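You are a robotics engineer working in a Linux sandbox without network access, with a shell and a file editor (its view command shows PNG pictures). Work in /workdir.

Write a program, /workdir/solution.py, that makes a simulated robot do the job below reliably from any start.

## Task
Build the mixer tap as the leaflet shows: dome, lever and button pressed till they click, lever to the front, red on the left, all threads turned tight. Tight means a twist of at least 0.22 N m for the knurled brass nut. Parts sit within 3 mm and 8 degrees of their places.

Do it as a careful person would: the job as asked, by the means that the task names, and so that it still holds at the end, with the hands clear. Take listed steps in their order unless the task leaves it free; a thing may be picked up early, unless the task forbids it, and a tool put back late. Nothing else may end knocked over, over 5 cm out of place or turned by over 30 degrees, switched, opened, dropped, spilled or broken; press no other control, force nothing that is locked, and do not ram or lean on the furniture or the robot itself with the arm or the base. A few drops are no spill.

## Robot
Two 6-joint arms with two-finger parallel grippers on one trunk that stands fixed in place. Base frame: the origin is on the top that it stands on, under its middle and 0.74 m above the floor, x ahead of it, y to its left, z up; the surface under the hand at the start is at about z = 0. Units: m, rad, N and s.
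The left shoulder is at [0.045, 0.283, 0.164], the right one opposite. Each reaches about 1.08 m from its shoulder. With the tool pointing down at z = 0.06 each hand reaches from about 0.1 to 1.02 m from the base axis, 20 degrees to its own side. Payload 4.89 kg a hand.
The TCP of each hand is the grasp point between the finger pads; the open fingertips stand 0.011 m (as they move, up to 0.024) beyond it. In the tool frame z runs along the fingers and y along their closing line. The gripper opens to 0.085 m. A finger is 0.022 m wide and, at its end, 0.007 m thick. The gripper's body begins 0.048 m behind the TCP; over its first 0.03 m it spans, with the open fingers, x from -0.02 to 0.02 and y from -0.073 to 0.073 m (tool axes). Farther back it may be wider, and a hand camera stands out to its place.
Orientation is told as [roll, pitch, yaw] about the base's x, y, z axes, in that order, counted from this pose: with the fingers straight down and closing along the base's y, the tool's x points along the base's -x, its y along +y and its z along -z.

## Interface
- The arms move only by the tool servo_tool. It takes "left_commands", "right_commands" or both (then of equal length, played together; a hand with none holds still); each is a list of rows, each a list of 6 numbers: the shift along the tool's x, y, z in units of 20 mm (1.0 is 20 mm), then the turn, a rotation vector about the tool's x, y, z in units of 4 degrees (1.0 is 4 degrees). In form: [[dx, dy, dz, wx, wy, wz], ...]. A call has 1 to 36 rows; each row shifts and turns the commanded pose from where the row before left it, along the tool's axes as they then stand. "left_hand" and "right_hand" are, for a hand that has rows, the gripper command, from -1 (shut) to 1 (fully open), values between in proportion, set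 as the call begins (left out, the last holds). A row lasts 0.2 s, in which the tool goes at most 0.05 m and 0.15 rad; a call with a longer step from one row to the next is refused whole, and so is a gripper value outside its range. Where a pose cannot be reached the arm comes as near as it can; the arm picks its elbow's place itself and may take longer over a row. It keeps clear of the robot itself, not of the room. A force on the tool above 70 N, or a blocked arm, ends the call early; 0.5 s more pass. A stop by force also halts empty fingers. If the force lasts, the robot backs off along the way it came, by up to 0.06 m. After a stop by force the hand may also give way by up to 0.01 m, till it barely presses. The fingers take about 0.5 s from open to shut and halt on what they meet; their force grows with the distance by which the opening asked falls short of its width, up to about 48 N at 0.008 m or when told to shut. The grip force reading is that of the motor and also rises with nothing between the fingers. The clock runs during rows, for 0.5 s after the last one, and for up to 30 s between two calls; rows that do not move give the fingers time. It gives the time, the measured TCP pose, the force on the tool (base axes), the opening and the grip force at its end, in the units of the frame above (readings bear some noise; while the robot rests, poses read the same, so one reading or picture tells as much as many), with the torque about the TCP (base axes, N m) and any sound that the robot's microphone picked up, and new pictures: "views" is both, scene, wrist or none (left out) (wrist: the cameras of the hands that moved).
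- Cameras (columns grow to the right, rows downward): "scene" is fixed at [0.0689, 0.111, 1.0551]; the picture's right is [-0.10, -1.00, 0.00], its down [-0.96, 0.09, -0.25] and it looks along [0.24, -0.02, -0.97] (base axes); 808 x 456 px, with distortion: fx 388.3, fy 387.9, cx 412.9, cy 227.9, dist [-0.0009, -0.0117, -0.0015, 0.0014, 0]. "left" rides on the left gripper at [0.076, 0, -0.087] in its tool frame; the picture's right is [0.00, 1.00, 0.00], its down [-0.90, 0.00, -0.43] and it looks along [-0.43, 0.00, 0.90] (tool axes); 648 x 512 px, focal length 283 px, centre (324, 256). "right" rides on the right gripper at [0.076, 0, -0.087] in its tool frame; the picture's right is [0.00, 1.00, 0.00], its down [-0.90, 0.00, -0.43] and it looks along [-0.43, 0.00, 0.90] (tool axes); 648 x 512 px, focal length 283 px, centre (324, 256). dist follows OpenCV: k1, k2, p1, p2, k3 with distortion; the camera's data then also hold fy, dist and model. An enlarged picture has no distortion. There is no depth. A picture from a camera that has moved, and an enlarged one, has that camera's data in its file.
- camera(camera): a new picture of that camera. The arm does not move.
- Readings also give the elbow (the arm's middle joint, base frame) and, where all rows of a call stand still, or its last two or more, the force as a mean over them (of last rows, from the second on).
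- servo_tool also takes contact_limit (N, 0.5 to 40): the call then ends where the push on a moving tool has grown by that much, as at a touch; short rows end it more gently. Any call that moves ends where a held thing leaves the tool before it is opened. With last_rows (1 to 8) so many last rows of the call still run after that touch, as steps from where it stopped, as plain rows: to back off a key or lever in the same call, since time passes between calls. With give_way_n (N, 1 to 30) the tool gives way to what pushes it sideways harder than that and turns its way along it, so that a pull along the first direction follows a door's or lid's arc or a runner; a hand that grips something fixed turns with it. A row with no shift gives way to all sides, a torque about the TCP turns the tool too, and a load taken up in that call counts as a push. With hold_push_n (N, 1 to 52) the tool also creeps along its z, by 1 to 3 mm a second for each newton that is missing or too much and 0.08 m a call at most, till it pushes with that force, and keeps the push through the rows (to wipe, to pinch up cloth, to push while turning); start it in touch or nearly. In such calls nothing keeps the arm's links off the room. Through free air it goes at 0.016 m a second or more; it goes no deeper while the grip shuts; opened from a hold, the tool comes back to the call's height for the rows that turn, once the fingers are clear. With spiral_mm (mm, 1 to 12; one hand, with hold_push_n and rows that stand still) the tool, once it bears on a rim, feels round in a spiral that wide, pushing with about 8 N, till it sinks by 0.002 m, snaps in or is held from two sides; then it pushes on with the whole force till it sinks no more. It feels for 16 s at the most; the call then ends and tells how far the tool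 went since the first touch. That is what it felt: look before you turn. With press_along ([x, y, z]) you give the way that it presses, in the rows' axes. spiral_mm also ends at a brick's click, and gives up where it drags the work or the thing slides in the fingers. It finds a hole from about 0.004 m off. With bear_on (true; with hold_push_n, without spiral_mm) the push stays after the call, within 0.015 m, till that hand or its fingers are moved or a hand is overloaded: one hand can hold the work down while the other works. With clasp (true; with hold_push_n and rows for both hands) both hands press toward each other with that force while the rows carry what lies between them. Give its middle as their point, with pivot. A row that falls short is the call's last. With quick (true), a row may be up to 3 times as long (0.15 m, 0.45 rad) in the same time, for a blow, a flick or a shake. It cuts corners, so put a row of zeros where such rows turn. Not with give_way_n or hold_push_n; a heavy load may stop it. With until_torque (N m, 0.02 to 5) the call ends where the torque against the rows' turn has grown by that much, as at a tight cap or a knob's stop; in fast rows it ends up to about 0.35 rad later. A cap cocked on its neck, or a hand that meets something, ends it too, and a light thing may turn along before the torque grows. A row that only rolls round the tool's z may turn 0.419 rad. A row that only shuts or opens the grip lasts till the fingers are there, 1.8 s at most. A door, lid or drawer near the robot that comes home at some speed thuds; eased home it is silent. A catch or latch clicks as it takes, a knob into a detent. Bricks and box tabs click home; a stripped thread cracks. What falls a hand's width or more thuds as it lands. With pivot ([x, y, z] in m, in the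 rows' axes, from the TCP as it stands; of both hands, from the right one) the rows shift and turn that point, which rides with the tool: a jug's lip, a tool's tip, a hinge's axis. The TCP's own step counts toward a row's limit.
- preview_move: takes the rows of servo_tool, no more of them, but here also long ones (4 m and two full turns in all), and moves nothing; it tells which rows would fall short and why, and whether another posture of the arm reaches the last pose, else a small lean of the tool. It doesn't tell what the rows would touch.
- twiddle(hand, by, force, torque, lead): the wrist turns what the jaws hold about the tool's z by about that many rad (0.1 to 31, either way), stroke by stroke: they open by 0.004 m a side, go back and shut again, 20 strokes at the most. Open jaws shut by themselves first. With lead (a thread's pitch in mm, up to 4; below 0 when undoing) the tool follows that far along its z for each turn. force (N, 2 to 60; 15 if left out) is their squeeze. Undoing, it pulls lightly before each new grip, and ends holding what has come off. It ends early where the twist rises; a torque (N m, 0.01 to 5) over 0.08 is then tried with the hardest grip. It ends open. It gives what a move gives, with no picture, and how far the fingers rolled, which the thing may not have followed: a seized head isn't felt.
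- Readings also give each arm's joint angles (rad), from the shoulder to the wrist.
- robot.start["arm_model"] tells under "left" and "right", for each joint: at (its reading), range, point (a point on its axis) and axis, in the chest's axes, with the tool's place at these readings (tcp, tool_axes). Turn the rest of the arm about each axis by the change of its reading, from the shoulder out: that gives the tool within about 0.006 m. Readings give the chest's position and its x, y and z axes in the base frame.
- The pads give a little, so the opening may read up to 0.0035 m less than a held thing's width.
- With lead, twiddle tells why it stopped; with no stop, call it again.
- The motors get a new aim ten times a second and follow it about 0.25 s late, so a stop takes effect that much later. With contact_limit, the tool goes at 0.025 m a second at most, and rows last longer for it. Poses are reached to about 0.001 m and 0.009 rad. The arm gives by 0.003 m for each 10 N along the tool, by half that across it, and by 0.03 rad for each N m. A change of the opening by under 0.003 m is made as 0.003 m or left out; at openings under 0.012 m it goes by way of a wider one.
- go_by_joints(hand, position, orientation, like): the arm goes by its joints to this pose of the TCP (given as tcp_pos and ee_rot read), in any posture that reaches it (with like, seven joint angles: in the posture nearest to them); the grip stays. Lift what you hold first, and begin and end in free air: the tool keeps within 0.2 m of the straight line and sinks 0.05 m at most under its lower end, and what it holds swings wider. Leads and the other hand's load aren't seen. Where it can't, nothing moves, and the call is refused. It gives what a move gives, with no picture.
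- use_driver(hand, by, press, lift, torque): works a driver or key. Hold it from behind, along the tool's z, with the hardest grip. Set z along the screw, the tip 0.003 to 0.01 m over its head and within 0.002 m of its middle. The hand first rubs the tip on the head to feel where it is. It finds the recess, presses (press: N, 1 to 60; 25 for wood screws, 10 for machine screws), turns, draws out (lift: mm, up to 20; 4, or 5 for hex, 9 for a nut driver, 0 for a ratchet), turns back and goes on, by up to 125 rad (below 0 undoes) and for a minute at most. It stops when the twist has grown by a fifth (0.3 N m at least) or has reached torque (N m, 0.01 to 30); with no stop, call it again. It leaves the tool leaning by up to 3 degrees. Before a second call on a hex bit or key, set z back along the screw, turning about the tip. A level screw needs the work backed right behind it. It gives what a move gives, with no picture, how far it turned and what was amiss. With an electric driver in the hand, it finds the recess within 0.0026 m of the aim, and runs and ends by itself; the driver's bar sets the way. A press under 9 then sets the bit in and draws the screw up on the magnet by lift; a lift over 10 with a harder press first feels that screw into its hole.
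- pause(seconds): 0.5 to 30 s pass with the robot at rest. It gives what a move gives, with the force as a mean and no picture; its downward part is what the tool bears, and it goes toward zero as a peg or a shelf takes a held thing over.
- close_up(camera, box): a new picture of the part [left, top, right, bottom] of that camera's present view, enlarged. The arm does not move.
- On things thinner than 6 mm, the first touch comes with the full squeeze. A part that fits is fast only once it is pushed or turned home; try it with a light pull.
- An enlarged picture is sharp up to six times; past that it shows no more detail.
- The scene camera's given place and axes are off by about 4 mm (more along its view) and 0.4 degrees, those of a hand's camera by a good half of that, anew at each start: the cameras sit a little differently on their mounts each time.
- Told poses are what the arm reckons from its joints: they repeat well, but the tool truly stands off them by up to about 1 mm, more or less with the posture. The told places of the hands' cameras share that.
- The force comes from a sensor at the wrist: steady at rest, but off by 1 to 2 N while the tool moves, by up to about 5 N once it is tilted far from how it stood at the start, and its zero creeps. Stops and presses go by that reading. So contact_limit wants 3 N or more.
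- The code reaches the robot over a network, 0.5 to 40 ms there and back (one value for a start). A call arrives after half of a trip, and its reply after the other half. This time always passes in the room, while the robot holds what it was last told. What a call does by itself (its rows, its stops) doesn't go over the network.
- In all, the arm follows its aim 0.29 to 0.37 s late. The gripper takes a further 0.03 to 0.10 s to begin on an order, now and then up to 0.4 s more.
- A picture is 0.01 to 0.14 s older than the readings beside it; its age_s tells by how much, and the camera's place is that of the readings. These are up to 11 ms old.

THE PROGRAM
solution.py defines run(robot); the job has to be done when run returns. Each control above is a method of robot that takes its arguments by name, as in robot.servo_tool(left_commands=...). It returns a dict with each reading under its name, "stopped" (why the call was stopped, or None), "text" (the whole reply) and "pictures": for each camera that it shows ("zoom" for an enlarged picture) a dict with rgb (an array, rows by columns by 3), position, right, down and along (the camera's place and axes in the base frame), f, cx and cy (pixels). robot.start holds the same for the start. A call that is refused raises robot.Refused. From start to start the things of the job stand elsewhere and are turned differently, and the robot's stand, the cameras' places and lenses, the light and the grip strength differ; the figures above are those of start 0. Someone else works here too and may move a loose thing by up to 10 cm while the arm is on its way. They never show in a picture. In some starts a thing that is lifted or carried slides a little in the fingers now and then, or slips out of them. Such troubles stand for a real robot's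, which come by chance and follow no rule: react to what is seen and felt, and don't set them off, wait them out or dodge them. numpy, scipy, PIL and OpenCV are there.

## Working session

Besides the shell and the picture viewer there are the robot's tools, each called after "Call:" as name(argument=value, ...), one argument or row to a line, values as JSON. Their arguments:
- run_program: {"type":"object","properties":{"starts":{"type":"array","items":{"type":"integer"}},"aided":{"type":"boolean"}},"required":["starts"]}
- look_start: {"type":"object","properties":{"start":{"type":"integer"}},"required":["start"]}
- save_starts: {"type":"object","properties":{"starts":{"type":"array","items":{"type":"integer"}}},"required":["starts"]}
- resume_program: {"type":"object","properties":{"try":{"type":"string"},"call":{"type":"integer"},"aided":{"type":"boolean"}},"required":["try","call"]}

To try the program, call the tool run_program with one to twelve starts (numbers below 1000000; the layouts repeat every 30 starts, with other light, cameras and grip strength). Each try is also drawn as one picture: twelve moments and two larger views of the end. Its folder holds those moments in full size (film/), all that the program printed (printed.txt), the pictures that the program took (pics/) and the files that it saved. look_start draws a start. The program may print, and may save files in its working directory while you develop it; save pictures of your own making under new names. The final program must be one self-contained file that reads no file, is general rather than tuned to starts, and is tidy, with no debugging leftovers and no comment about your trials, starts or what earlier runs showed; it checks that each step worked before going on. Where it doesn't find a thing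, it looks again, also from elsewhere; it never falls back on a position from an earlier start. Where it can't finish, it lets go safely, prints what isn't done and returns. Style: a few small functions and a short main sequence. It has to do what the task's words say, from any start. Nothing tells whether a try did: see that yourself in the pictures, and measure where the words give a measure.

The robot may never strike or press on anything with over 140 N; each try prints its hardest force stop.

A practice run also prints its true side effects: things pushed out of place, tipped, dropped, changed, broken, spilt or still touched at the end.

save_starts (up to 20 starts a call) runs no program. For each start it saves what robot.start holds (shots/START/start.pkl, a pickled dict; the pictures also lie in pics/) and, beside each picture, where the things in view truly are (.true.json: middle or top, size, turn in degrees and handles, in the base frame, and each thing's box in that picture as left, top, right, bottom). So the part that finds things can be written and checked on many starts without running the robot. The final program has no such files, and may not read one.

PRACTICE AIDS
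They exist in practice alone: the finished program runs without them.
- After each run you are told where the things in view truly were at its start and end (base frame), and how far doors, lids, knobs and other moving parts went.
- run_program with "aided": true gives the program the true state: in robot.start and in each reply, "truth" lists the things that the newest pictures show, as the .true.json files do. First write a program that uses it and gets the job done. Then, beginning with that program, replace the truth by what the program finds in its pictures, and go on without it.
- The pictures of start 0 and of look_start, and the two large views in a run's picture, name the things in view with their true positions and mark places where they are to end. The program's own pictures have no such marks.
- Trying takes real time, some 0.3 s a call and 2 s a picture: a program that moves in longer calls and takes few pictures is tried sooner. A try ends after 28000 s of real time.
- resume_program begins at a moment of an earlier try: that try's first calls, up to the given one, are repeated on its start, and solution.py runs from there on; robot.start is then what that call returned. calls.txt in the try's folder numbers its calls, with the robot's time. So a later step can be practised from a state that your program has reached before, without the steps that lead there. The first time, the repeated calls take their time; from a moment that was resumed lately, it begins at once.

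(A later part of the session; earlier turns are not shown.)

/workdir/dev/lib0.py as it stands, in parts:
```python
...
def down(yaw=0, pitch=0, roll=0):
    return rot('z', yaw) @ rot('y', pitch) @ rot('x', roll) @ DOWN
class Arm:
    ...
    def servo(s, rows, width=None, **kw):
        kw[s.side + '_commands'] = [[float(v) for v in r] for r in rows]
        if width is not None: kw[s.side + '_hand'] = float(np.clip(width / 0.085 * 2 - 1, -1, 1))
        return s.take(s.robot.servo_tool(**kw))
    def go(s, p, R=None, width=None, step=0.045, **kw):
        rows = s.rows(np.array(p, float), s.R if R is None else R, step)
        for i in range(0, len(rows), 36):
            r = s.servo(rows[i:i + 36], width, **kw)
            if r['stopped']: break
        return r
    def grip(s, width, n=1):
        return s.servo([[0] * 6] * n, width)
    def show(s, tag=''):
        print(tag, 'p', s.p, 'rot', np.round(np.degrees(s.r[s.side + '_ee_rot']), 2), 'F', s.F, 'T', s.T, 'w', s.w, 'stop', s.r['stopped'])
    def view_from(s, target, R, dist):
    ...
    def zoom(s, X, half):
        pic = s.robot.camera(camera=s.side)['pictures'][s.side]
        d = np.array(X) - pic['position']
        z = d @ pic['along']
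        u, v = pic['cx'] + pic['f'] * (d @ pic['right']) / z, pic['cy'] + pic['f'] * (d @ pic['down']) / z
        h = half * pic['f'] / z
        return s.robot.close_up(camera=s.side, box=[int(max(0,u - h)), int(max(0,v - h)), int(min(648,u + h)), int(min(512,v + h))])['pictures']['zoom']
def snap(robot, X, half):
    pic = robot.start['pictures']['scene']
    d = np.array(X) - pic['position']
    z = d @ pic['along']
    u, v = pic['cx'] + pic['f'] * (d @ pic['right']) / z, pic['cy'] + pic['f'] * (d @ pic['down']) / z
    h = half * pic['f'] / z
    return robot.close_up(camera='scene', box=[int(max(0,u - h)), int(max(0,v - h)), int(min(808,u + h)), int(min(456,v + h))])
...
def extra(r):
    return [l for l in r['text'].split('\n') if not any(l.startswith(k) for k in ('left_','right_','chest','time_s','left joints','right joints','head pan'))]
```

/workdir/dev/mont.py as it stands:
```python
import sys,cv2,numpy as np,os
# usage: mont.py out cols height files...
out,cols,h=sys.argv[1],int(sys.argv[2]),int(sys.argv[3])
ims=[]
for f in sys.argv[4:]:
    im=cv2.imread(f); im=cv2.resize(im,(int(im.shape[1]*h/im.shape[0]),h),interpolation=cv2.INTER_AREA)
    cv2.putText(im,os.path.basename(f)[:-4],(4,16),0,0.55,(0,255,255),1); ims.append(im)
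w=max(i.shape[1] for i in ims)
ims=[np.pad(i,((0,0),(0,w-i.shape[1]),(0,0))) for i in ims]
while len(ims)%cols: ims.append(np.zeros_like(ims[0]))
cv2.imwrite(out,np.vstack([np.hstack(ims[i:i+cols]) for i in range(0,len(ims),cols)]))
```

View /tmp/a.png

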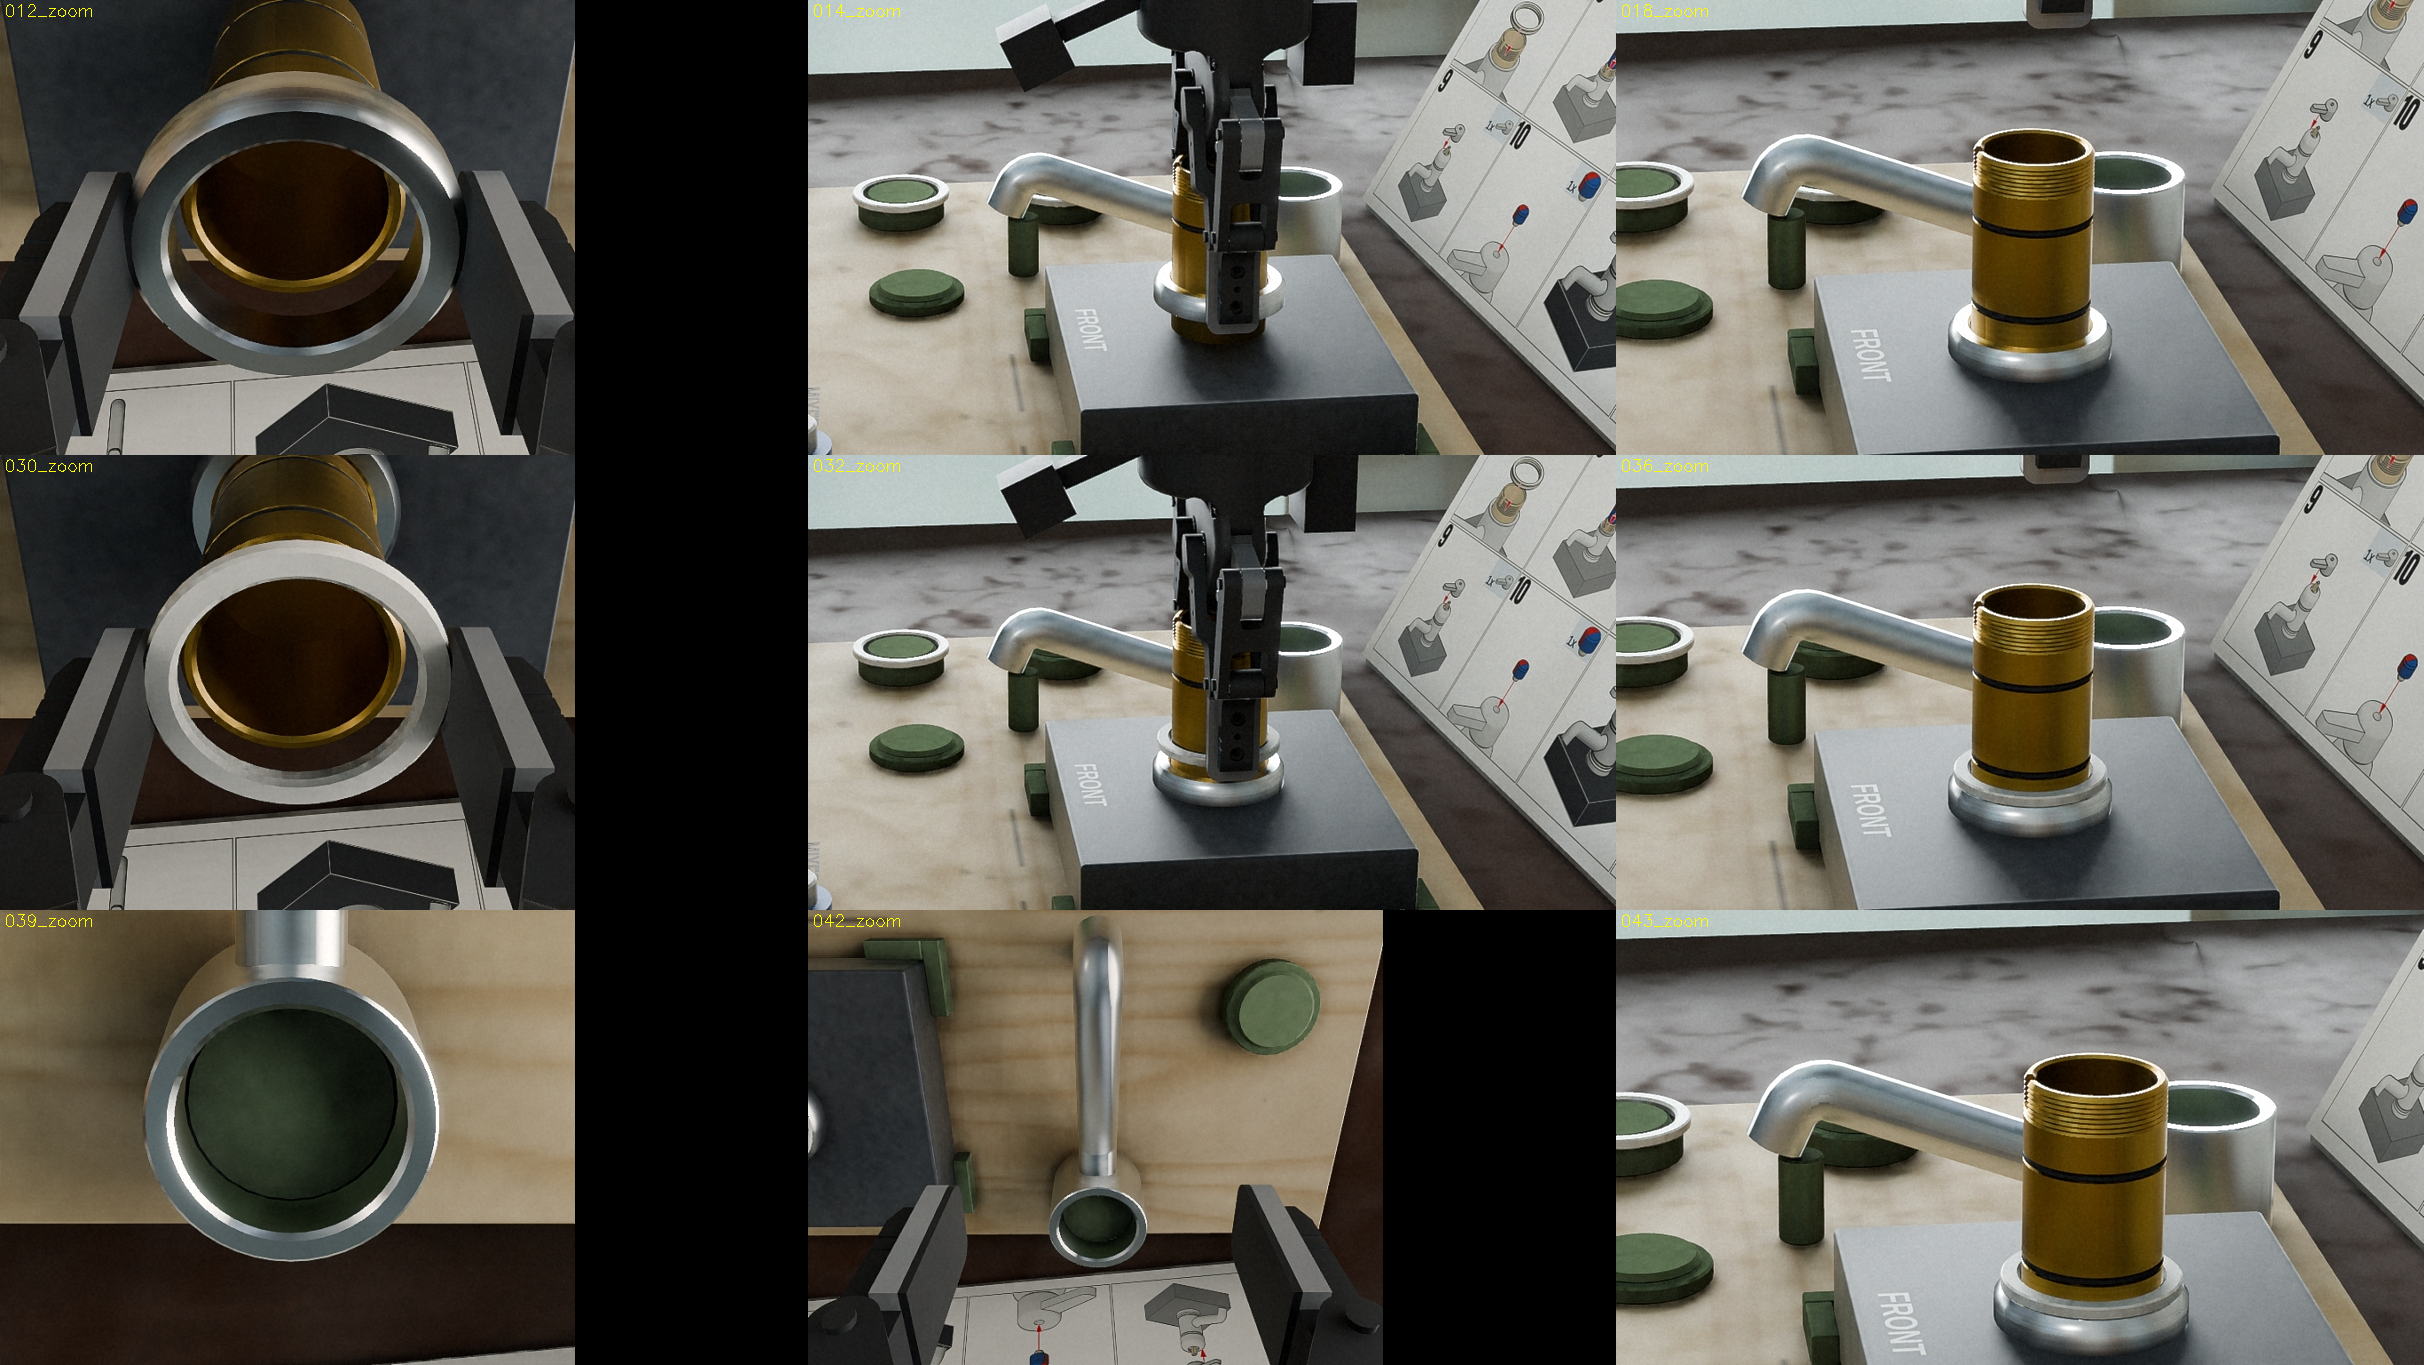

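```bash
cd /workdir; cat >> dev/lib0.py <<'E'
def tell(robot, *names):
    r = robot.camera(camera='scene')
    for t in r.get('truth', []):
        if any(n in t['name'] for n in names): print('   TRUE', t['name'], t['centre'], t['yaw'], t['tilt'], t['foot_top_z'])
E
sed -i "s/'stop', s.r\['stopped'\])/'stop', str(s.r['stopped'])[:70])/" dev/lib0.py
cat dev/lib0.py > solution.py; cat >> solution.py <<'E'
def snap(robot, X, half):
    pic = robot.camera(camera='scene')['pictures']['scene']
    d = np.array(X) - pic['position']
    z = d @ pic['along']
    u, v = pic['cx'] + pic['f'] * (d @ pic['right']) / z, pic['cy'] + pic['f'] * (d @ pic['down']) / z
    h = half * pic['f'] / z
    return robot.close_up(camera='scene', box=[int(max(0,u - h)), int(max(0,v - h)), int(min(808,u + h)), int(min(456,v + h))])
def run(robot):
    L, Rr = Arm(robot,'left'), Arm(robot,'right')
    B=np.array([0.34,0.02,0]); C=B+[0.045,0,0]
    def pick(a,X,z,yaw=0,w=0.075,up=0.03):
        a.go([*X[:2],0.16],down(yaw),width=w); a.go([*X[:2],z+0.02],down(yaw)); a.go([*X[:2],z],down(yaw),contact_limit=8); a.show('at')
        a.grip(0); a.show('grip')
        a.go([*a.p[:2],z+up],step=0.015); a.show('lift')
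    def down_to(a,z,lim=8,**kw):
        r=a.go([*C[:2],z],down(0),step=0.005,contact_limit=lim,**kw); a.show('down'); print(extra(r)[1:])
    X=B+[0.112,0.165,0]
    pick(L,X,0.06,up=0.06)
    L.go([*X[:2],0.2],down(0)); L.go([*C[:2],0.2],down(0)); L.go([*C[:2],0.18],down(0)); L.show('over')
    L.zoom([*C[:2],0.18],0.04)
    snap(robot,[*(C[:2]-[0.05,0]),0.15],0.1)
    down_to(L,0.108,10)
    r=L.servo([[0]*6]*5,hold_push_n=20); L.show('push'); print(extra(r))
    L.grip(0.07); L.go([*C[:2],0.2],down(0)); tell(robot,'spout')
    X=B+[-0.09,0.255,0]
    pick(L,X,0.044)
    L.go([*X[:2],0.17],down(0)); L.go([*C[:2],0.17],down(0)); L.go([*C[:2],0.151],down(0)); L.show('over')
    down_to(L,0.12)
    L.grip(0.066); L.go([*C[:2],0.22],down(0)); L.zoom([*C[:2],0.129],0.04); tell(robot,'glide')
    L.go([0.4,0.35,0.3])
    X=np.array([0.198,-0.072,0])
    snap(robot,[*X[:2],0.046],0.04)
    Rr.go([0.3,-0.1,0.25],down(74))
    Rr.go([*X[:2],0.16],down(74)); Rr.zoom([*X[:2],0.05],0.04)
    pick(Rr,X,0.089,yaw=74,w=0.03)
    Rr.go([*X[:2],0.22],down(74)); Rr.go([*C[:2],0.22],down(0)); Rr.go([*C[:2],0.208],down(0)); Rr.show('over')
    Rr.zoom([*C[:2],0.16],0.04)
    down_to(Rr,0.15)
    snap(robot,[*C[:2],0.14],0.05)
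    r=Rr.servo([[0]*6]*5,hold_push_n=20); Rr.show('push'); print(extra(r))
    Rr.grip(0.03); Rr.go([*C[:2],0.24],down(0)); Rr.zoom([*C[:2],0.135],0.04); tell(robot,'cartr')
E
```

```text
(no output)
```

Call:
resume_program(
  try="008_start5",
  call=37,
  aided=true,
)

```text
start 5: the program ran to its end; ended at 102 s after 57 calls; force stops 2, the hardest at 109 N; side effects: none; picture: runs/009_start5/film.png
truly, at the start (base frame, m): tap base ring middle [0.255, 0.155, 0.026], turned -90.0 degrees; glide ring middle [0.25, 0.275, 0.029], turned -90.0 degrees; tap spout middle [0.386, 0.185, 0.049], turned -90.0 degrees; glide ring middle [0.34, 0.275, 0.029], turned -90.0 degrees; tap cartridge middle [0.198, -0.072, 0.046], turned -16.0 degrees; knurled brass nut middle [0.35, -0.13, 0.026], turned -90.0 degrees; tap dome middle [0.445, -0.13, 0.032], turned -90.0 degrees; tap lever middle [0.404, -0.235, 0.038], turned -90.0 degrees; hot and cold button middle [0.255, -0.225, 0.029], turned -90.0 degrees; tap leaflet middle [0.639, 0.104, 0.133], turned -84.0 degrees; tap body middle [0.385, 0.02, 0.072], turned -90.0 degrees; tap kit board middle [0.34, 0.02, 0.023], turned -90.0 degrees
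truly, at the end (base frame, m): tap base ring middle [0.253, 0.275, 0.074], turned -89.0 degrees; tap spout middle [0.469, 0.116, 0.031], turned 50.0 degrees; glide ring middle [0.253, 0.275, 0.081], turned -89.0 degrees; tap cartridge middle [0.384, 0.019, 0.046], turned -91.0 degrees; knurled brass nut middle [0.35, -0.13, 0.026], turned -90.0 degrees; tap dome middle [0.445, -0.13, 0.032], turned -90.0 degrees; tap lever middle [0.404, -0.235, 0.038], turned -90.0 degrees; hot and cold button middle [0.255, -0.225, 0.029], turned -90.0 degrees; tap kit board middle [0.34, 0.02, 0.023], turned -90.0 degrees; tap body middle [0.254, 0.275, 0.088], turned -90.0 degrees; tap leaflet middle [0.639, 0.104, 0.133], turned -84.0 degrees
at p [0.4519 0.1851 0.0595] rot [-0.11  0.11  0.  ] F [-0.4  0.  -0.1] T [ 0.02 -0.06  0.01] w 0.0755 stop None
grip p [0.4518 0.1851 0.0596] rot [-0.17  0.11  0.  ] F [-0.1  0.4  0.8] T [-0.02  0.    0.01] w 0.054 stop None
lift p [0.4514 0.1849 0.1202] rot [-0.23 -0.11  0.  ] F [ 0.1  0.3 -3.5] T [-0.03 -0.07  0.01] w 0.054 stop None
over p [0.3849 0.0199 0.1795] rot [0.17 0.23 0.17] F [0.6 0.2 0.5] T [-0.01  0.08  0.01] w 0.0 stop None
down p [0.385  0.0199 0.1193] rot [-0.23 -0.11 -0.17] F [ 0.6 -0.5  1.1] T [0.04 0.02 0.01] w 0.0 stop stopped in row 15 (left hand): the force on the tool changed by as muc
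[]
push p [0.385  0.0199 0.1192] rot [-0.23  0.   -0.17] F [-3.   2.5 18.5] T [0.18 0.22 0.02] w 0.0 stop None
[]
   TRUE tap spout [0.469, 0.116, 0.031] 50.0 163 [-0.027, 0.089]
at p [0.254  0.275  0.1352] rot [-0.11 -1.09  0.  ] F [-0.6 -0.2 -2.4] T [-0.04 -0.08  0.01] w 0.0053 stop stopped in row 1 (left hand): the force on the tool changed by as much
grip p [0.2531 0.2754 0.1355] rot [-0.11 -1.09  0.  ] F [-0.3  0.  -0.7] T [ 0.   -0.05  0.01] w 0.0 stop None
lift p [0.2551 0.2744 0.1349] rot [ 0.   -0.11  0.11] F [ 3.  -0.3  5.1] T [0.02 0.   0.01] w 0.0 stop stopped in row 4 (left hand): the force on the tool passed its limit a
over p [0.3852 0.0199 0.1514] rot [-0.23  0.11 -0.4 ] F [0.8 0.3 0.4] T [-0.04  0.11  0.01] w 0.0 stop None
down p [0.3852 0.0198 0.1202] rot [0.23 0.   0.11] F [-0.1  0.1  0.5] T [-0.02 -0.01  0.02] w 0.0 stop None
[]
   TRUE glide ring [0.253, 0.275, 0.081] -89.0 0 [0.079, 0.083]
at p [ 0.1973 -0.0717  0.0888] rot [ 0.11  0.   74.03] F [-0.5 -0.5 -0.3] T [ 0.07 -0.06  0.03] w 0.0305 stop None
grip p [ 0.1974 -0.0716  0.0888] rot [ 0.11  0.   74.03] F [-0.4 -0.6 -0.1] T [ 0.07 -0.04  0.01] w 0.0092 stop None
lift p [ 0.1971 -0.0721  0.119 ] rot [ 0.11  0.   74.03] F [-0.5  0.  -1.1] T [ 0.   -0.1   0.02] w 0.0092 stop None
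over p [0.3841 0.0198 0.2078] rot [ 0.17 -0.11  0.23] F [ 0.3 -0.5 -0.4] T [0.09 0.05 0.02] w 0.0092 stop None
down p [0.385  0.0199 0.15  ] rot [ 0.23  0.4  -0.29] F [ 0.  -0.4 -0.8] T [0.09 0.02 0.03] w 0.0092 stop None
[]
push p [0.3853 0.0198 0.1199] rot [ 0.23  0.4  -0.29] F [-0.1  0.2 -0.8] T [-0.02 -0.01  0.03] w 0.0092 stop None
['stops so far: 2, the hardest at 109 N']
   TRUE tap cartridge [0.384, 0.019, 0.046] -91.0 0 [0.015, 0.077]
```

```bash
cd /workdir; d=$(ls -d runs/* | tail -1); cut -c1-300 $d/printed.txt; ls $d/pics/*zoom.png; python3 dev/mont.py /tmp/a.png 3 400 $(ls $d/pics/*zoom.png | tail -8)
```

```text
at p [0.4519 0.1851 0.0595] rot [-0.11  0.11  0.  ] F [-0.4  0.  -0.1] T [ 0.02 -0.06  0.01] w 0.0755 stop None
grip p [0.4518 0.1851 0.0596] rot [-0.17  0.11  0.  ] F [-0.1  0.4  0.8] T [-0.02  0.    0.01] w 0.054 stop None
lift p [0.4514 0.1849 0.1202] rot [-0.23 -0.11  0.  ] F [ 0.1  0.3 -3.5] T [-0.03 -0.07  0.01] w 0.054 stop None
over p [0.3849 0.0199 0.1795] rot [0.17 0.23 0.17] F [0.6 0.2 0.5] T [-0.01  0.08  0.01] w 0.0 stop None
down p [0.385  0.0199 0.1193] rot [-0.23 -0.11 -0.17] F [ 0.6 -0.5  1.1] T [0.04 0.02 0.01] w 0.0 stop stopped in row 15 (left hand): the force on the tool changed by as muc
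[]
push p [0.385  0.0199 0.1192] rot [-0.23  0.   -0.17] F [-3.   2.5 18.5] T [0.18 0.22 0.02] w 0.0 stop None
[]
   TRUE tap spout [0.469, 0.116, 0.031] 50.0 163 [-0.027, 0.089]
at p [0.254  0.275  0.1352] rot [-0.11 -1.09  0.  ] F [-0.6 -0.2 -2.4] T [-0.04 -0.08  0.01] w 0.0053 stop stopped in row 1 (left hand): the force on the tool changed by as much
grip p [0.2531 0.2754 0.1355] rot [-0.11 -1.09  0.  ] F [-0.3  0.  -0.7] T [ 0.   -0.05  0.01] w 0.0 stop None
lift p [0.2551 0.2744 0.1349] rot [ 0.   -0.11  0.11] F [ 3.  -0.3  5.1] T [0.02 0.   0.01] w 0.0 stop stopped in row 4 (left hand): the force on the tool passed its limit a
over p [0.3852 0.0199 0.1514] rot [-0.23  0.11 -0.4 ] F [0.8 0.3 0.4] T [-0.04  0.11  0.01] w 0.0 stop None
down p [0.3852 0.0198 0.1202] rot [0.23 0.   0.11] F [-0.1  0.1  0.5] T [-0.02 -0.01  0.02] w 0.0 stop None
[]
   TRUE glide ring [0.253, 0.275, 0.081] -89.0 0 [0.079, 0.083]
at p [ 0.1973 -0.0717  0.0888] rot [ 0.11  0.   74.03] F [-0.5 -0.5 -0.3] T [ 0.07 -0.06  0.03] w 0.0305 stop None
grip p [ 0.1974 -0.0716  0.0888] rot [ 0.11  0.   74.03] F [-0.4 -0.6 -0.1] T [ 0.07 -0.04  0.01] w 0.0092 stop None
lift p [ 0.1971 -0.0721  0.119 ] rot [ 0.11  0.   74.03] F [-0.5  0.  -1.1] T [ 0.   -0.1   0.02] w 0.0092 stop None
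over p [0.3841 0.0198 0.2078] rot [ 0.17 -0.11  0.23] F [ 0.3 -0.5 -0.4] T [0.09 0.05 0.02] w 0.0092 stop None
down p [0.385  0.0199 0.15  ] rot [ 0.23  0.4  -0.29] F [ 0.  -0.4 -0.8] T [0.09 0.02 0.03] w 0.0092 stop None
[]
push p [0.3853 0.0198 0.1199] rot [ 0.23  0.4  -0.29] F [-0.1  0.2 -0.8] T [-0.02 -0.01  0.03] w 0.0092 stop None
['stops so far: 2, the hardest at 109 N']
   TRUE tap cartridge [0.384, 0.019, 0.046] -91.0 0 [0.015, 0.077]
runs/009_start5/pics/044_zoom.png
runs/009_start5/pics/056_zoom.png
runs/009_start5/pics/058_zoom.png
runs/009_start5/pics/080_zoom.png
runs/009_start5/pics/084_zoom.png
runs/009_start5/pics/088_zoom.png
runs/009_start5/pics/100_zoom.png
runs/009_start5/pics/104_zoom.png
runs/009_start5/pics/109_zoom.png
```

View /tmp/a.png

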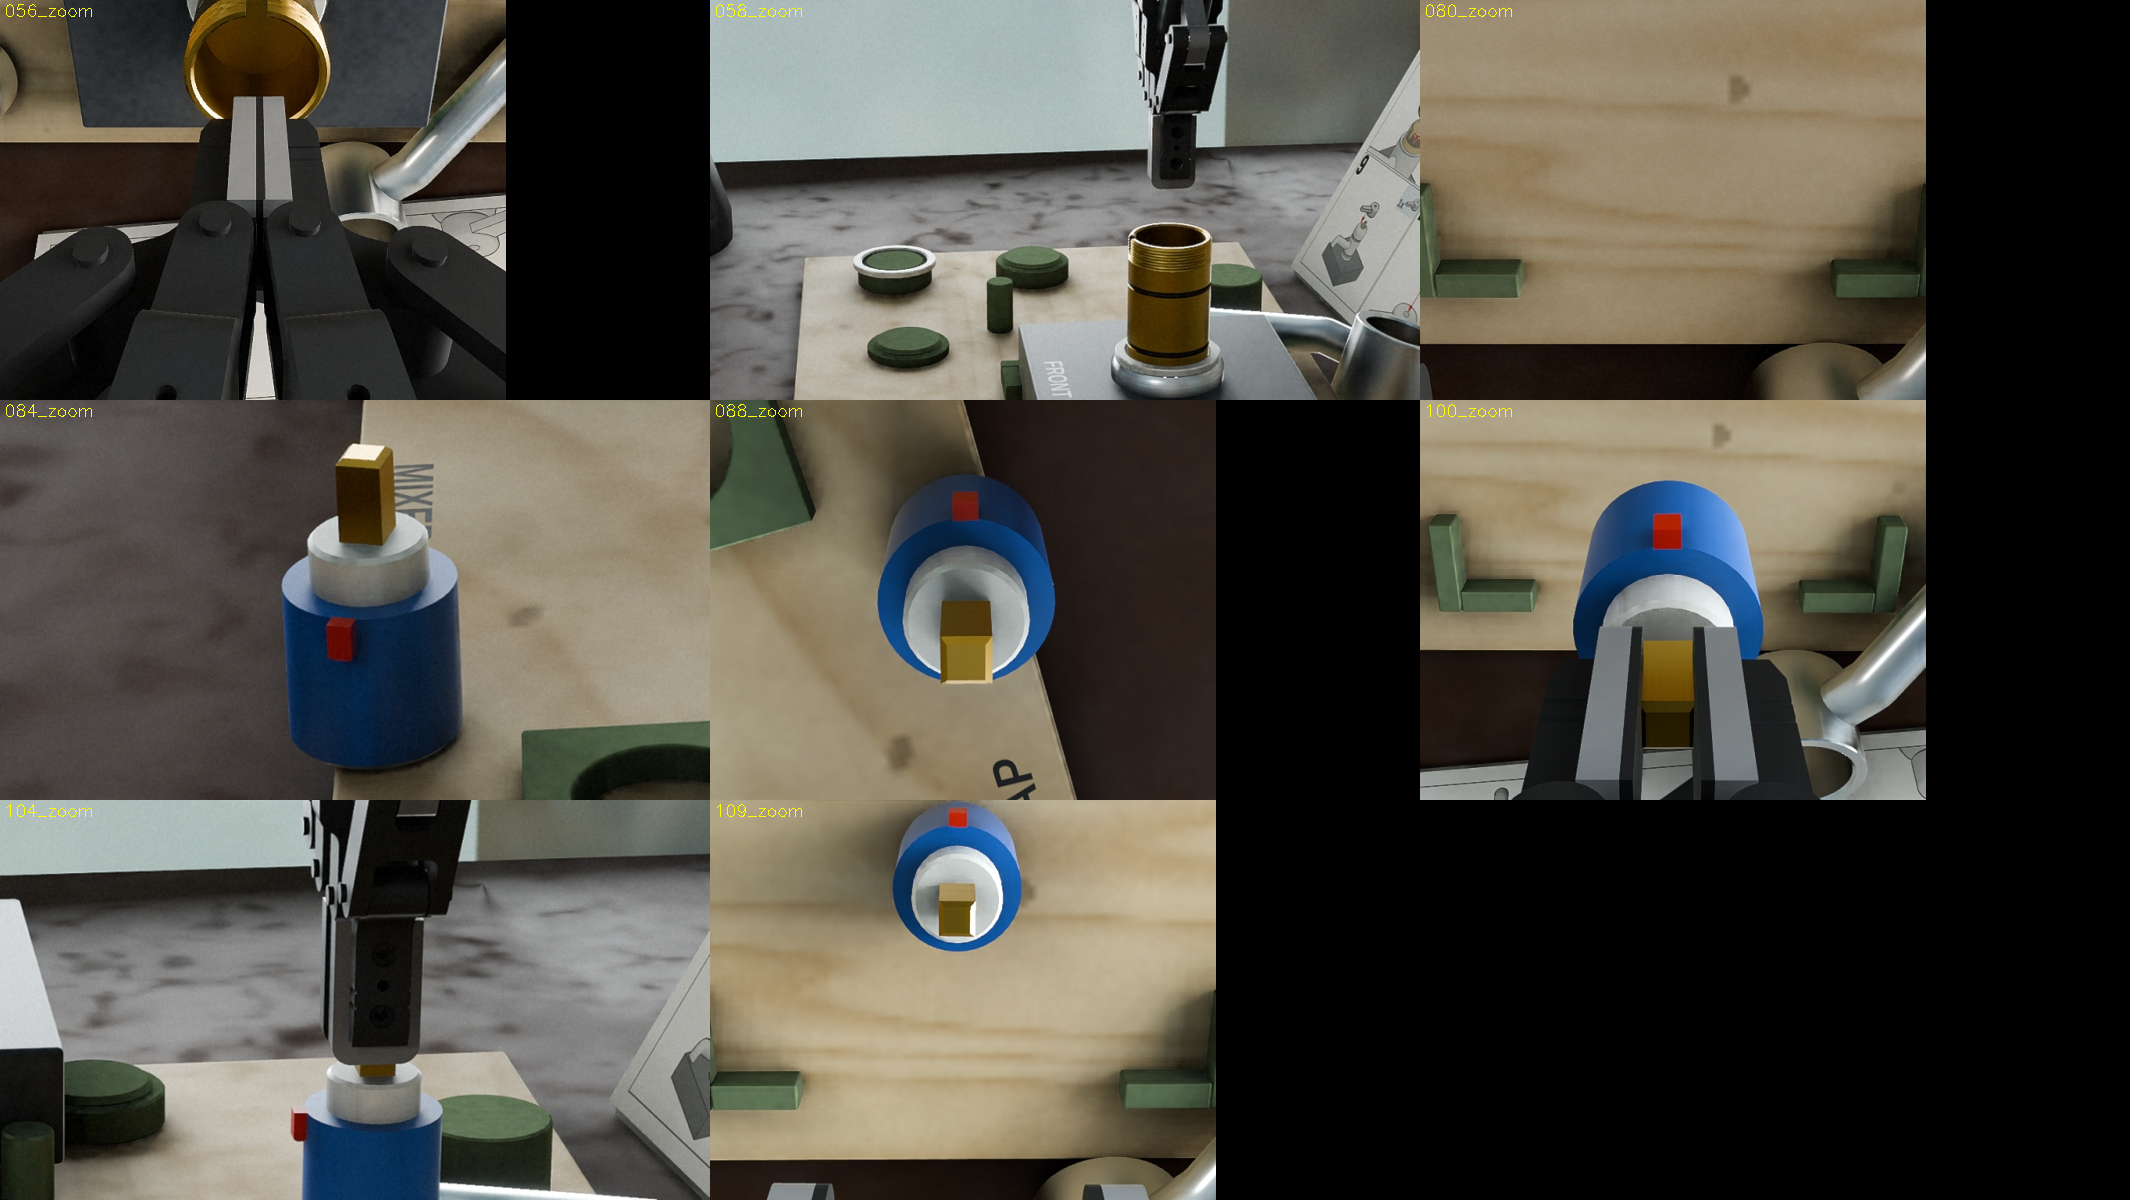

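```bash
cd /workdir; sed -n 36,56p runs/009_start5/calls.txt | cut -c1-250; ls runs/009_start5/film
```

```text
36 37.7 s close_up
37 37.7 s close_up
38 39.0 s servo_tool
39 40.0 s servo_tool
40 41.4 s servo_tool
41 43.3 s servo_tool
42 44.9 s servo_tool
43 46.0 s servo_tool
44 47.5 s servo_tool
45 48.4 s servo_tool
46 48.4 s camera
47 48.4 s close_up
48 48.4 s camera
49 48.4 s close_up
50 52.0 s servo_tool
51 53.6 s servo_tool
52 59.7 s servo_tool
53 61.2 s servo_tool
54 61.2 s camera
55 63.6 s servo_tool
56 64.7 s servo_tool
00_0s.png
01_11s.png
02_22s.png
03_34s.png
04_45s.png
05_54s.png
06_61s.png
07_72s.png
08_79s.png
09_91s.png
10_97s.png
11_102s.png
```

View /workdir/runs/009_start5/film.png

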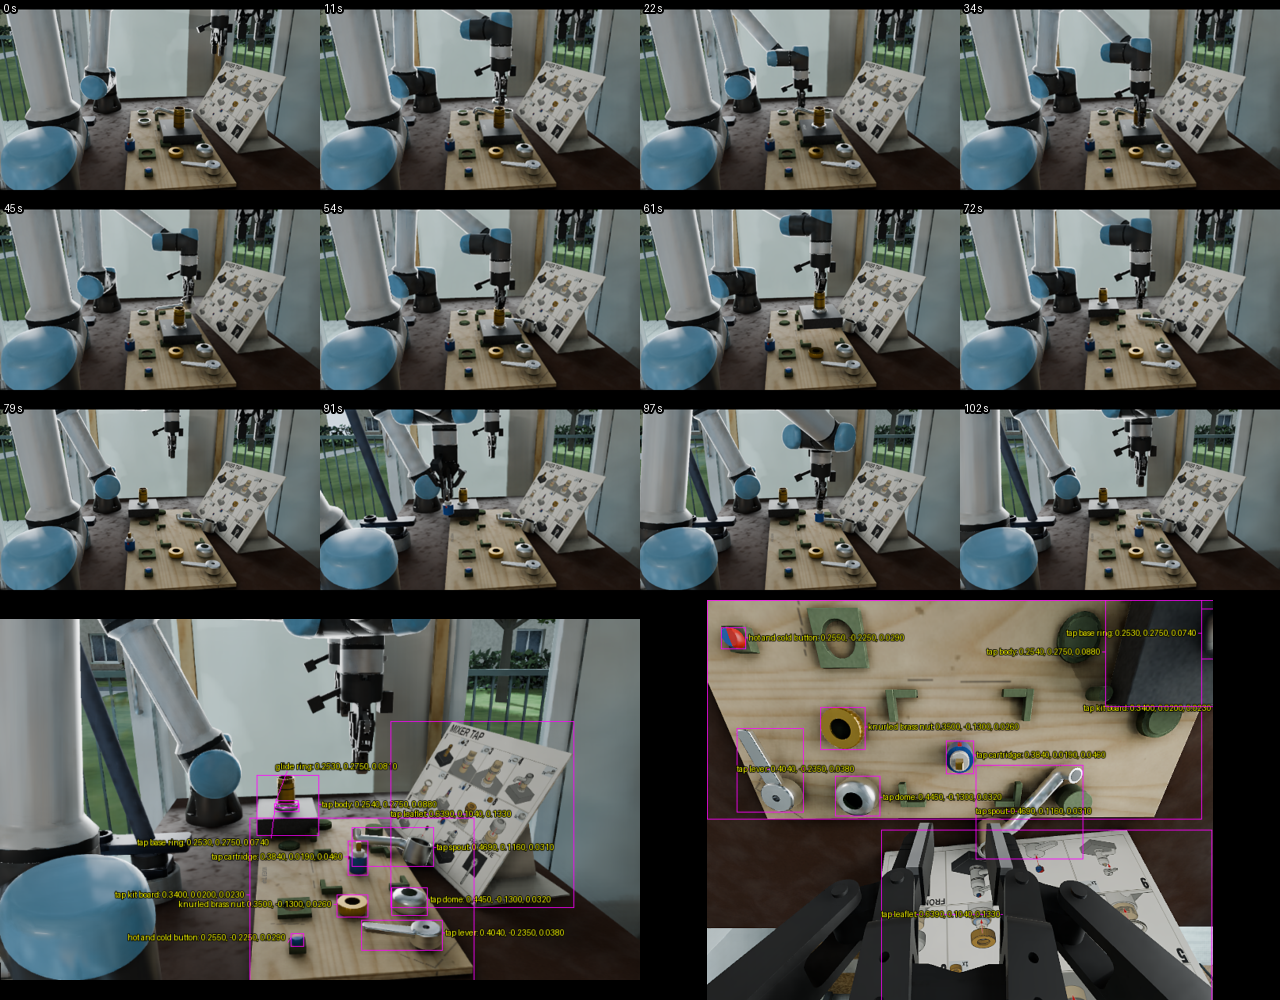

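```bash
cd /workdir; python3 - <<'E'
s=open('dev/lib0.py').read()
s=s.replace("    pic = robot.start['pictures']['scene']\n","    pic = robot.camera(camera='scene')['pictures']['scene']\n")
open('dev/lib0.py','w').write(s)
E
cat dev/lib0.py > solution.py; cat >> solution.py <<'E'
def run(robot):
    L, Rr = Arm(robot,'left'), Arm(robot,'right')
    B=np.array([0.34,0.02,0]); C=B+[0.045,0,0]
    X=B+[0.112,0.165,0]
    tell(robot,'spout')
    r=L.go([*X[:2],0.2],down(0)); L.show('up'); print(extra(r)); tell(robot,'spout')
    snap(robot,[*(X[:2]-[0.05,0]),0.18],0.1)
    r=L.go([*C[:2],0.2],down(0)); L.show('across'); print(r['text']); tell(robot,'spout')
E
```

```text
(no output)
```

Call:
resume_program(
  try="009_start5",
  call=42,
  aided=true,
)

```text
start 5: the program ran to its end; ended at 48 s after 7 calls; force stops 0; side effects: mixer spout is still touched; picture: runs/010_start5/film.png
truly, at the start (base frame, m): tap base ring middle [0.255, 0.155, 0.026], turned -90.0 degrees; glide ring middle [0.25, 0.275, 0.029], turned -90.0 degrees; tap spout middle [0.386, 0.185, 0.049], turned -90.0 degrees; glide ring middle [0.34, 0.275, 0.029], turned -90.0 degrees; tap cartridge middle [0.198, -0.072, 0.046], turned -16.0 degrees; knurled brass nut middle [0.35, -0.13, 0.026], turned -90.0 degrees; tap dome middle [0.445, -0.13, 0.032], turned -90.0 degrees; tap lever middle [0.404, -0.235, 0.038], turned -90.0 degrees; hot and cold button middle [0.255, -0.225, 0.029], turned -90.0 degrees; tap leaflet middle [0.639, 0.104, 0.133], turned -84.0 degrees; tap body middle [0.385, 0.02, 0.072], turned -90.0 degrees; tap kit board middle [0.34, 0.02, 0.023], turned -90.0 degrees
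truly, at the end (base frame, m): tap base ring middle [0.385, 0.02, 0.058], turned -90.0 degrees; glide ring middle [0.25, 0.275, 0.029], turned -90.0 degrees; tap spout middle [0.392, 0.069, 0.105], turned -83.0 degrees; glide ring middle [0.385, 0.02, 0.065], turned -89.0 degrees; tap cartridge middle [0.198, -0.072, 0.046], turned -16.0 degrees; knurled brass nut middle [0.35, -0.13, 0.026], turned -90.0 degrees; tap dome middle [0.445, -0.13, 0.032], turned -90.0 degrees; tap lever middle [0.404, -0.235, 0.038], turned -90.0 degrees; hot and cold button middle [0.255, -0.225, 0.029], turned -90.0 degrees; tap body middle [0.385, 0.02, 0.072], turned -90.0 degrees; tap kit board middle [0.34, 0.02, 0.023], turned -90.0 degrees; tap leaflet middle [0.639, 0.104, 0.133], turned -84.0 degrees
   TRUE tap spout [0.389, 0.184, 0.081] -90.0 25 [0.01, 0.152]
up p [0.4513 0.1851 0.1997] rot [-0.11  0.11  0.  ] F [ 0.   0.2 -4.7] T [-0.02 -0.04  0.  ] w 0.054 stop None
[]
   TRUE tap spout [0.436, 0.185, 0.117] -90.0 83 [0.02, 0.214]
across p [0.3854 0.0189 0.2054] rot [ 0.97 -0.63 -0.11] F [-7.5  5.5 34.8] T [-0.33 -0.64 -0.07] w 0.0 stop stopped in row 4 (left hand): the held thing left the tool; the comman
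time_s: 47.9
left_tcp_pos: [0.3854, 0.0189, 0.2054]
left_ee_rot: [0.017, -0.011, -0.002]
left_wrist_force: [-7.5, 5.5, 34.8]
left_ft_torque: [-0.33, -0.64, -0.07]
left_opening: 0.0
left_gripper_force: 33.7
left_joint angles: [0.637, 0.082, 0.0, 1.854, 1.934, 1.592, 0.637]
left_elbow: [0.0841, 0.3938, 0.588]
right_tcp_pos: [0.5059, -0.2422, 0.4012]
right_ee_rot: [-0.002, 0.0, 0.003]
right_wrist_force: [0.3, -0.8, 0.0]
right_ft_torque: [0.13, 0.03, 0.02]
right_opening: 0.0853
right_gripper_force: 0.0
right_joint angles: [0.098, -0.063, 0.0, 1.494, 1.429, 1.573, 0.094]
right_elbow: [0.032, -0.416, 0.5877]
left joints allow a turn about the tool's z of: [3.665, -2.269]
chest position: [-0.0, -0.0, 0.1641]
chest axes: [[1.0, -0.0001, 0.0], [0.0001, 1.0, 0.0], [0.0, 0.0, 1.0]]
stopped in row 4 (left hand): the held thing left the tool; the commanded pose is now the measured one
   TRUE tap spout [0.392, 0.069, 0.105] -83.0 97 [0.014, 0.196]
```

```bash
cd /workdir; cat >> dev/lib0.py <<'E'
def pick(a,X,z,yaw=0,w=0.075,up=0.03,pitch=0):
    R=down(yaw,pitch)
    a.go([*X[:2],0.16],R,width=w); a.go([*X[:2],z+0.02],R); a.go([*X[:2],z],R,contact_limit=8); a.show('at')
    a.grip(0); a.show('grip')
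    a.go([*a.p[:2],a.p[2]+up],step=0.015); a.show('lift')
def down_to(a,C,z,R,lim=8,**kw):
    r=a.go([*C[:2],z],R,step=0.005,contact_limit=lim,**kw); a.show('down'); print(extra(r)[1:])
E
cat dev/lib0.py > solution.py; cat >> solution.py <<'E'
def run(robot):
    L, Rr = Arm(robot,'left'), Arm(robot,'right')
    B=np.array([0.34,0.02,0]); C=B+[0.045,0,0]
    X=B+[0.112,0.165,0]
    R=down(90)
    L.go([*X[:2],0.16],R,width=0.063); L.go([*X[:2],0.09],R); L.go([*X[:2],0.06],R,contact_limit=4); L.show('touch tube')
    snap(robot,[*(X[:2]-[0.05,0]),0.06],0.08)
    L.go([*X[:2],L.p[2]+0.0015],R); L.grip(0); L.show('grip'); z0=L.p[2]
    L.go([*X[:2],z0+0.06],R,step=0.015); L.show('lift'); tell(robot,'spout')
    L.go([*X[:2],z0+0.14],R); L.go([*C[:2],z0+0.14],R); L.show('over'); tell(robot,'spout')
    if L.w<0.05: return
    L.go([*C[:2],z0+0.12],R)
    L.zoom([*C[:2],0.18],0.04)
    snap(robot,[*(C[:2]-[0.05,0]),0.15],0.1)
    down_to(L,C,z0+0.05,R,10)
    r=L.servo([[0]*6]*5,hold_push_n=15); L.show('push'); print(extra(r))
    L.grip(0.07); L.go([*C[:2],0.2],R); tell(robot,'spout')
    snap(robot,[*(C[:2]-[0.05,0]),0.1],0.1)
E
```

```text
(no output)
```

Call:
resume_program(
  try="008_start5",
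  call=37,
  aided=true,
)

```text
start 5: the program ran to its end; ended at 59 s after 24 calls; force stops 0; side effects: none; picture: runs/011_start5/film.png
truly, at the start (base frame, m): tap base ring middle [0.255, 0.155, 0.026], turned -90.0 degrees; glide ring middle [0.25, 0.275, 0.029], turned -90.0 degrees; tap spout middle [0.386, 0.185, 0.049], turned -90.0 degrees; glide ring middle [0.34, 0.275, 0.029], turned -90.0 degrees; tap cartridge middle [0.198, -0.072, 0.046], turned -16.0 degrees; knurled brass nut middle [0.35, -0.13, 0.026], turned -90.0 degrees; tap dome middle [0.445, -0.13, 0.032], turned -90.0 degrees; tap lever middle [0.404, -0.235, 0.038], turned -90.0 degrees; hot and cold button middle [0.255, -0.225, 0.029], turned -90.0 degrees; tap leaflet middle [0.639, 0.104, 0.133], turned -84.0 degrees; tap body middle [0.385, 0.02, 0.072], turned -90.0 degrees; tap kit board middle [0.34, 0.02, 0.023], turned -90.0 degrees
truly, at the end (base frame, m): tap base ring middle [0.385, 0.02, 0.058], turned -90.0 degrees; glide ring middle [0.25, 0.275, 0.029], turned -90.0 degrees; tap spout middle [0.319, 0.02, 0.1], turned -90.0 degrees; glide ring middle [0.385, 0.02, 0.065], turned -90.0 degrees; tap cartridge middle [0.198, -0.072, 0.046], turned -16.0 degrees; knurled brass nut middle [0.35, -0.13, 0.026], turned -90.0 degrees; tap dome middle [0.445, -0.13, 0.032], turned -90.0 degrees; tap lever middle [0.404, -0.235, 0.038], turned -90.0 degrees; hot and cold button middle [0.255, -0.225, 0.029], turned -90.0 degrees; tap body middle [0.385, 0.02, 0.072], turned -90.0 degrees; tap kit board middle [0.34, 0.02, 0.023], turned -90.0 degrees; tap leaflet middle [0.639, 0.104, 0.133], turned -84.0 degrees
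touch tube p [0.452  0.1852 0.065 ] rot [ 0.17  0.   90.01] F [ 1.1 -0.3  1.9] T [0.02 0.08 0.02] w 0.0635 stop stopped in row 1 (left hand): the force on the tool changed by as much
grip p [0.4522 0.185  0.0676] rot [ 0.    0.   90.01] F [-1.   0.1  3. ] T [0.01 0.   0.  ] w 0.054 stop None
lift p [0.4512 0.1854 0.1268] rot [-0.29  0.   90.01] F [ 0.1  0.1 -4.8] T [-0.01 -0.23  0.  ] w 0.054 stop None
   TRUE tap spout [0.385, 0.185, 0.108] -90.0 0 [0.073, 0.143]
over p [0.3846 0.0206 0.2071] rot [-0.23 -0.11 89.67] F [ 0.4  0.7 -4.3] T [-0.09 -0.15  0.01] w 0.054 stop None
   TRUE tap spout [0.318, 0.021, 0.189] -90.0 0 [0.154, 0.223]
down p [0.3855 0.0203 0.1197] rot [ 0.23  0.29 90.18] F [-1.6  1.1  3. ] T [-0.02 -0.2   0.04] w 0.054 stop None
[]
push p [0.3855 0.0203 0.1197] rot [ 0.23  0.29 90.18] F [-3.1  1.6 10.3] T [ 0.08 -0.17  0.03] w 0.054 stop None
[]
   TRUE tap spout [0.319, 0.02, 0.1] -90.0 1 [0.064, 0.137]
```

```bash
cd /workdir; d=$(ls -d runs/* | tail -1); python3 dev/mont.py /tmp/a.png 2 455 $(ls $d/pics/*zoom.png | tail -4)
```

```text
(no output)
```

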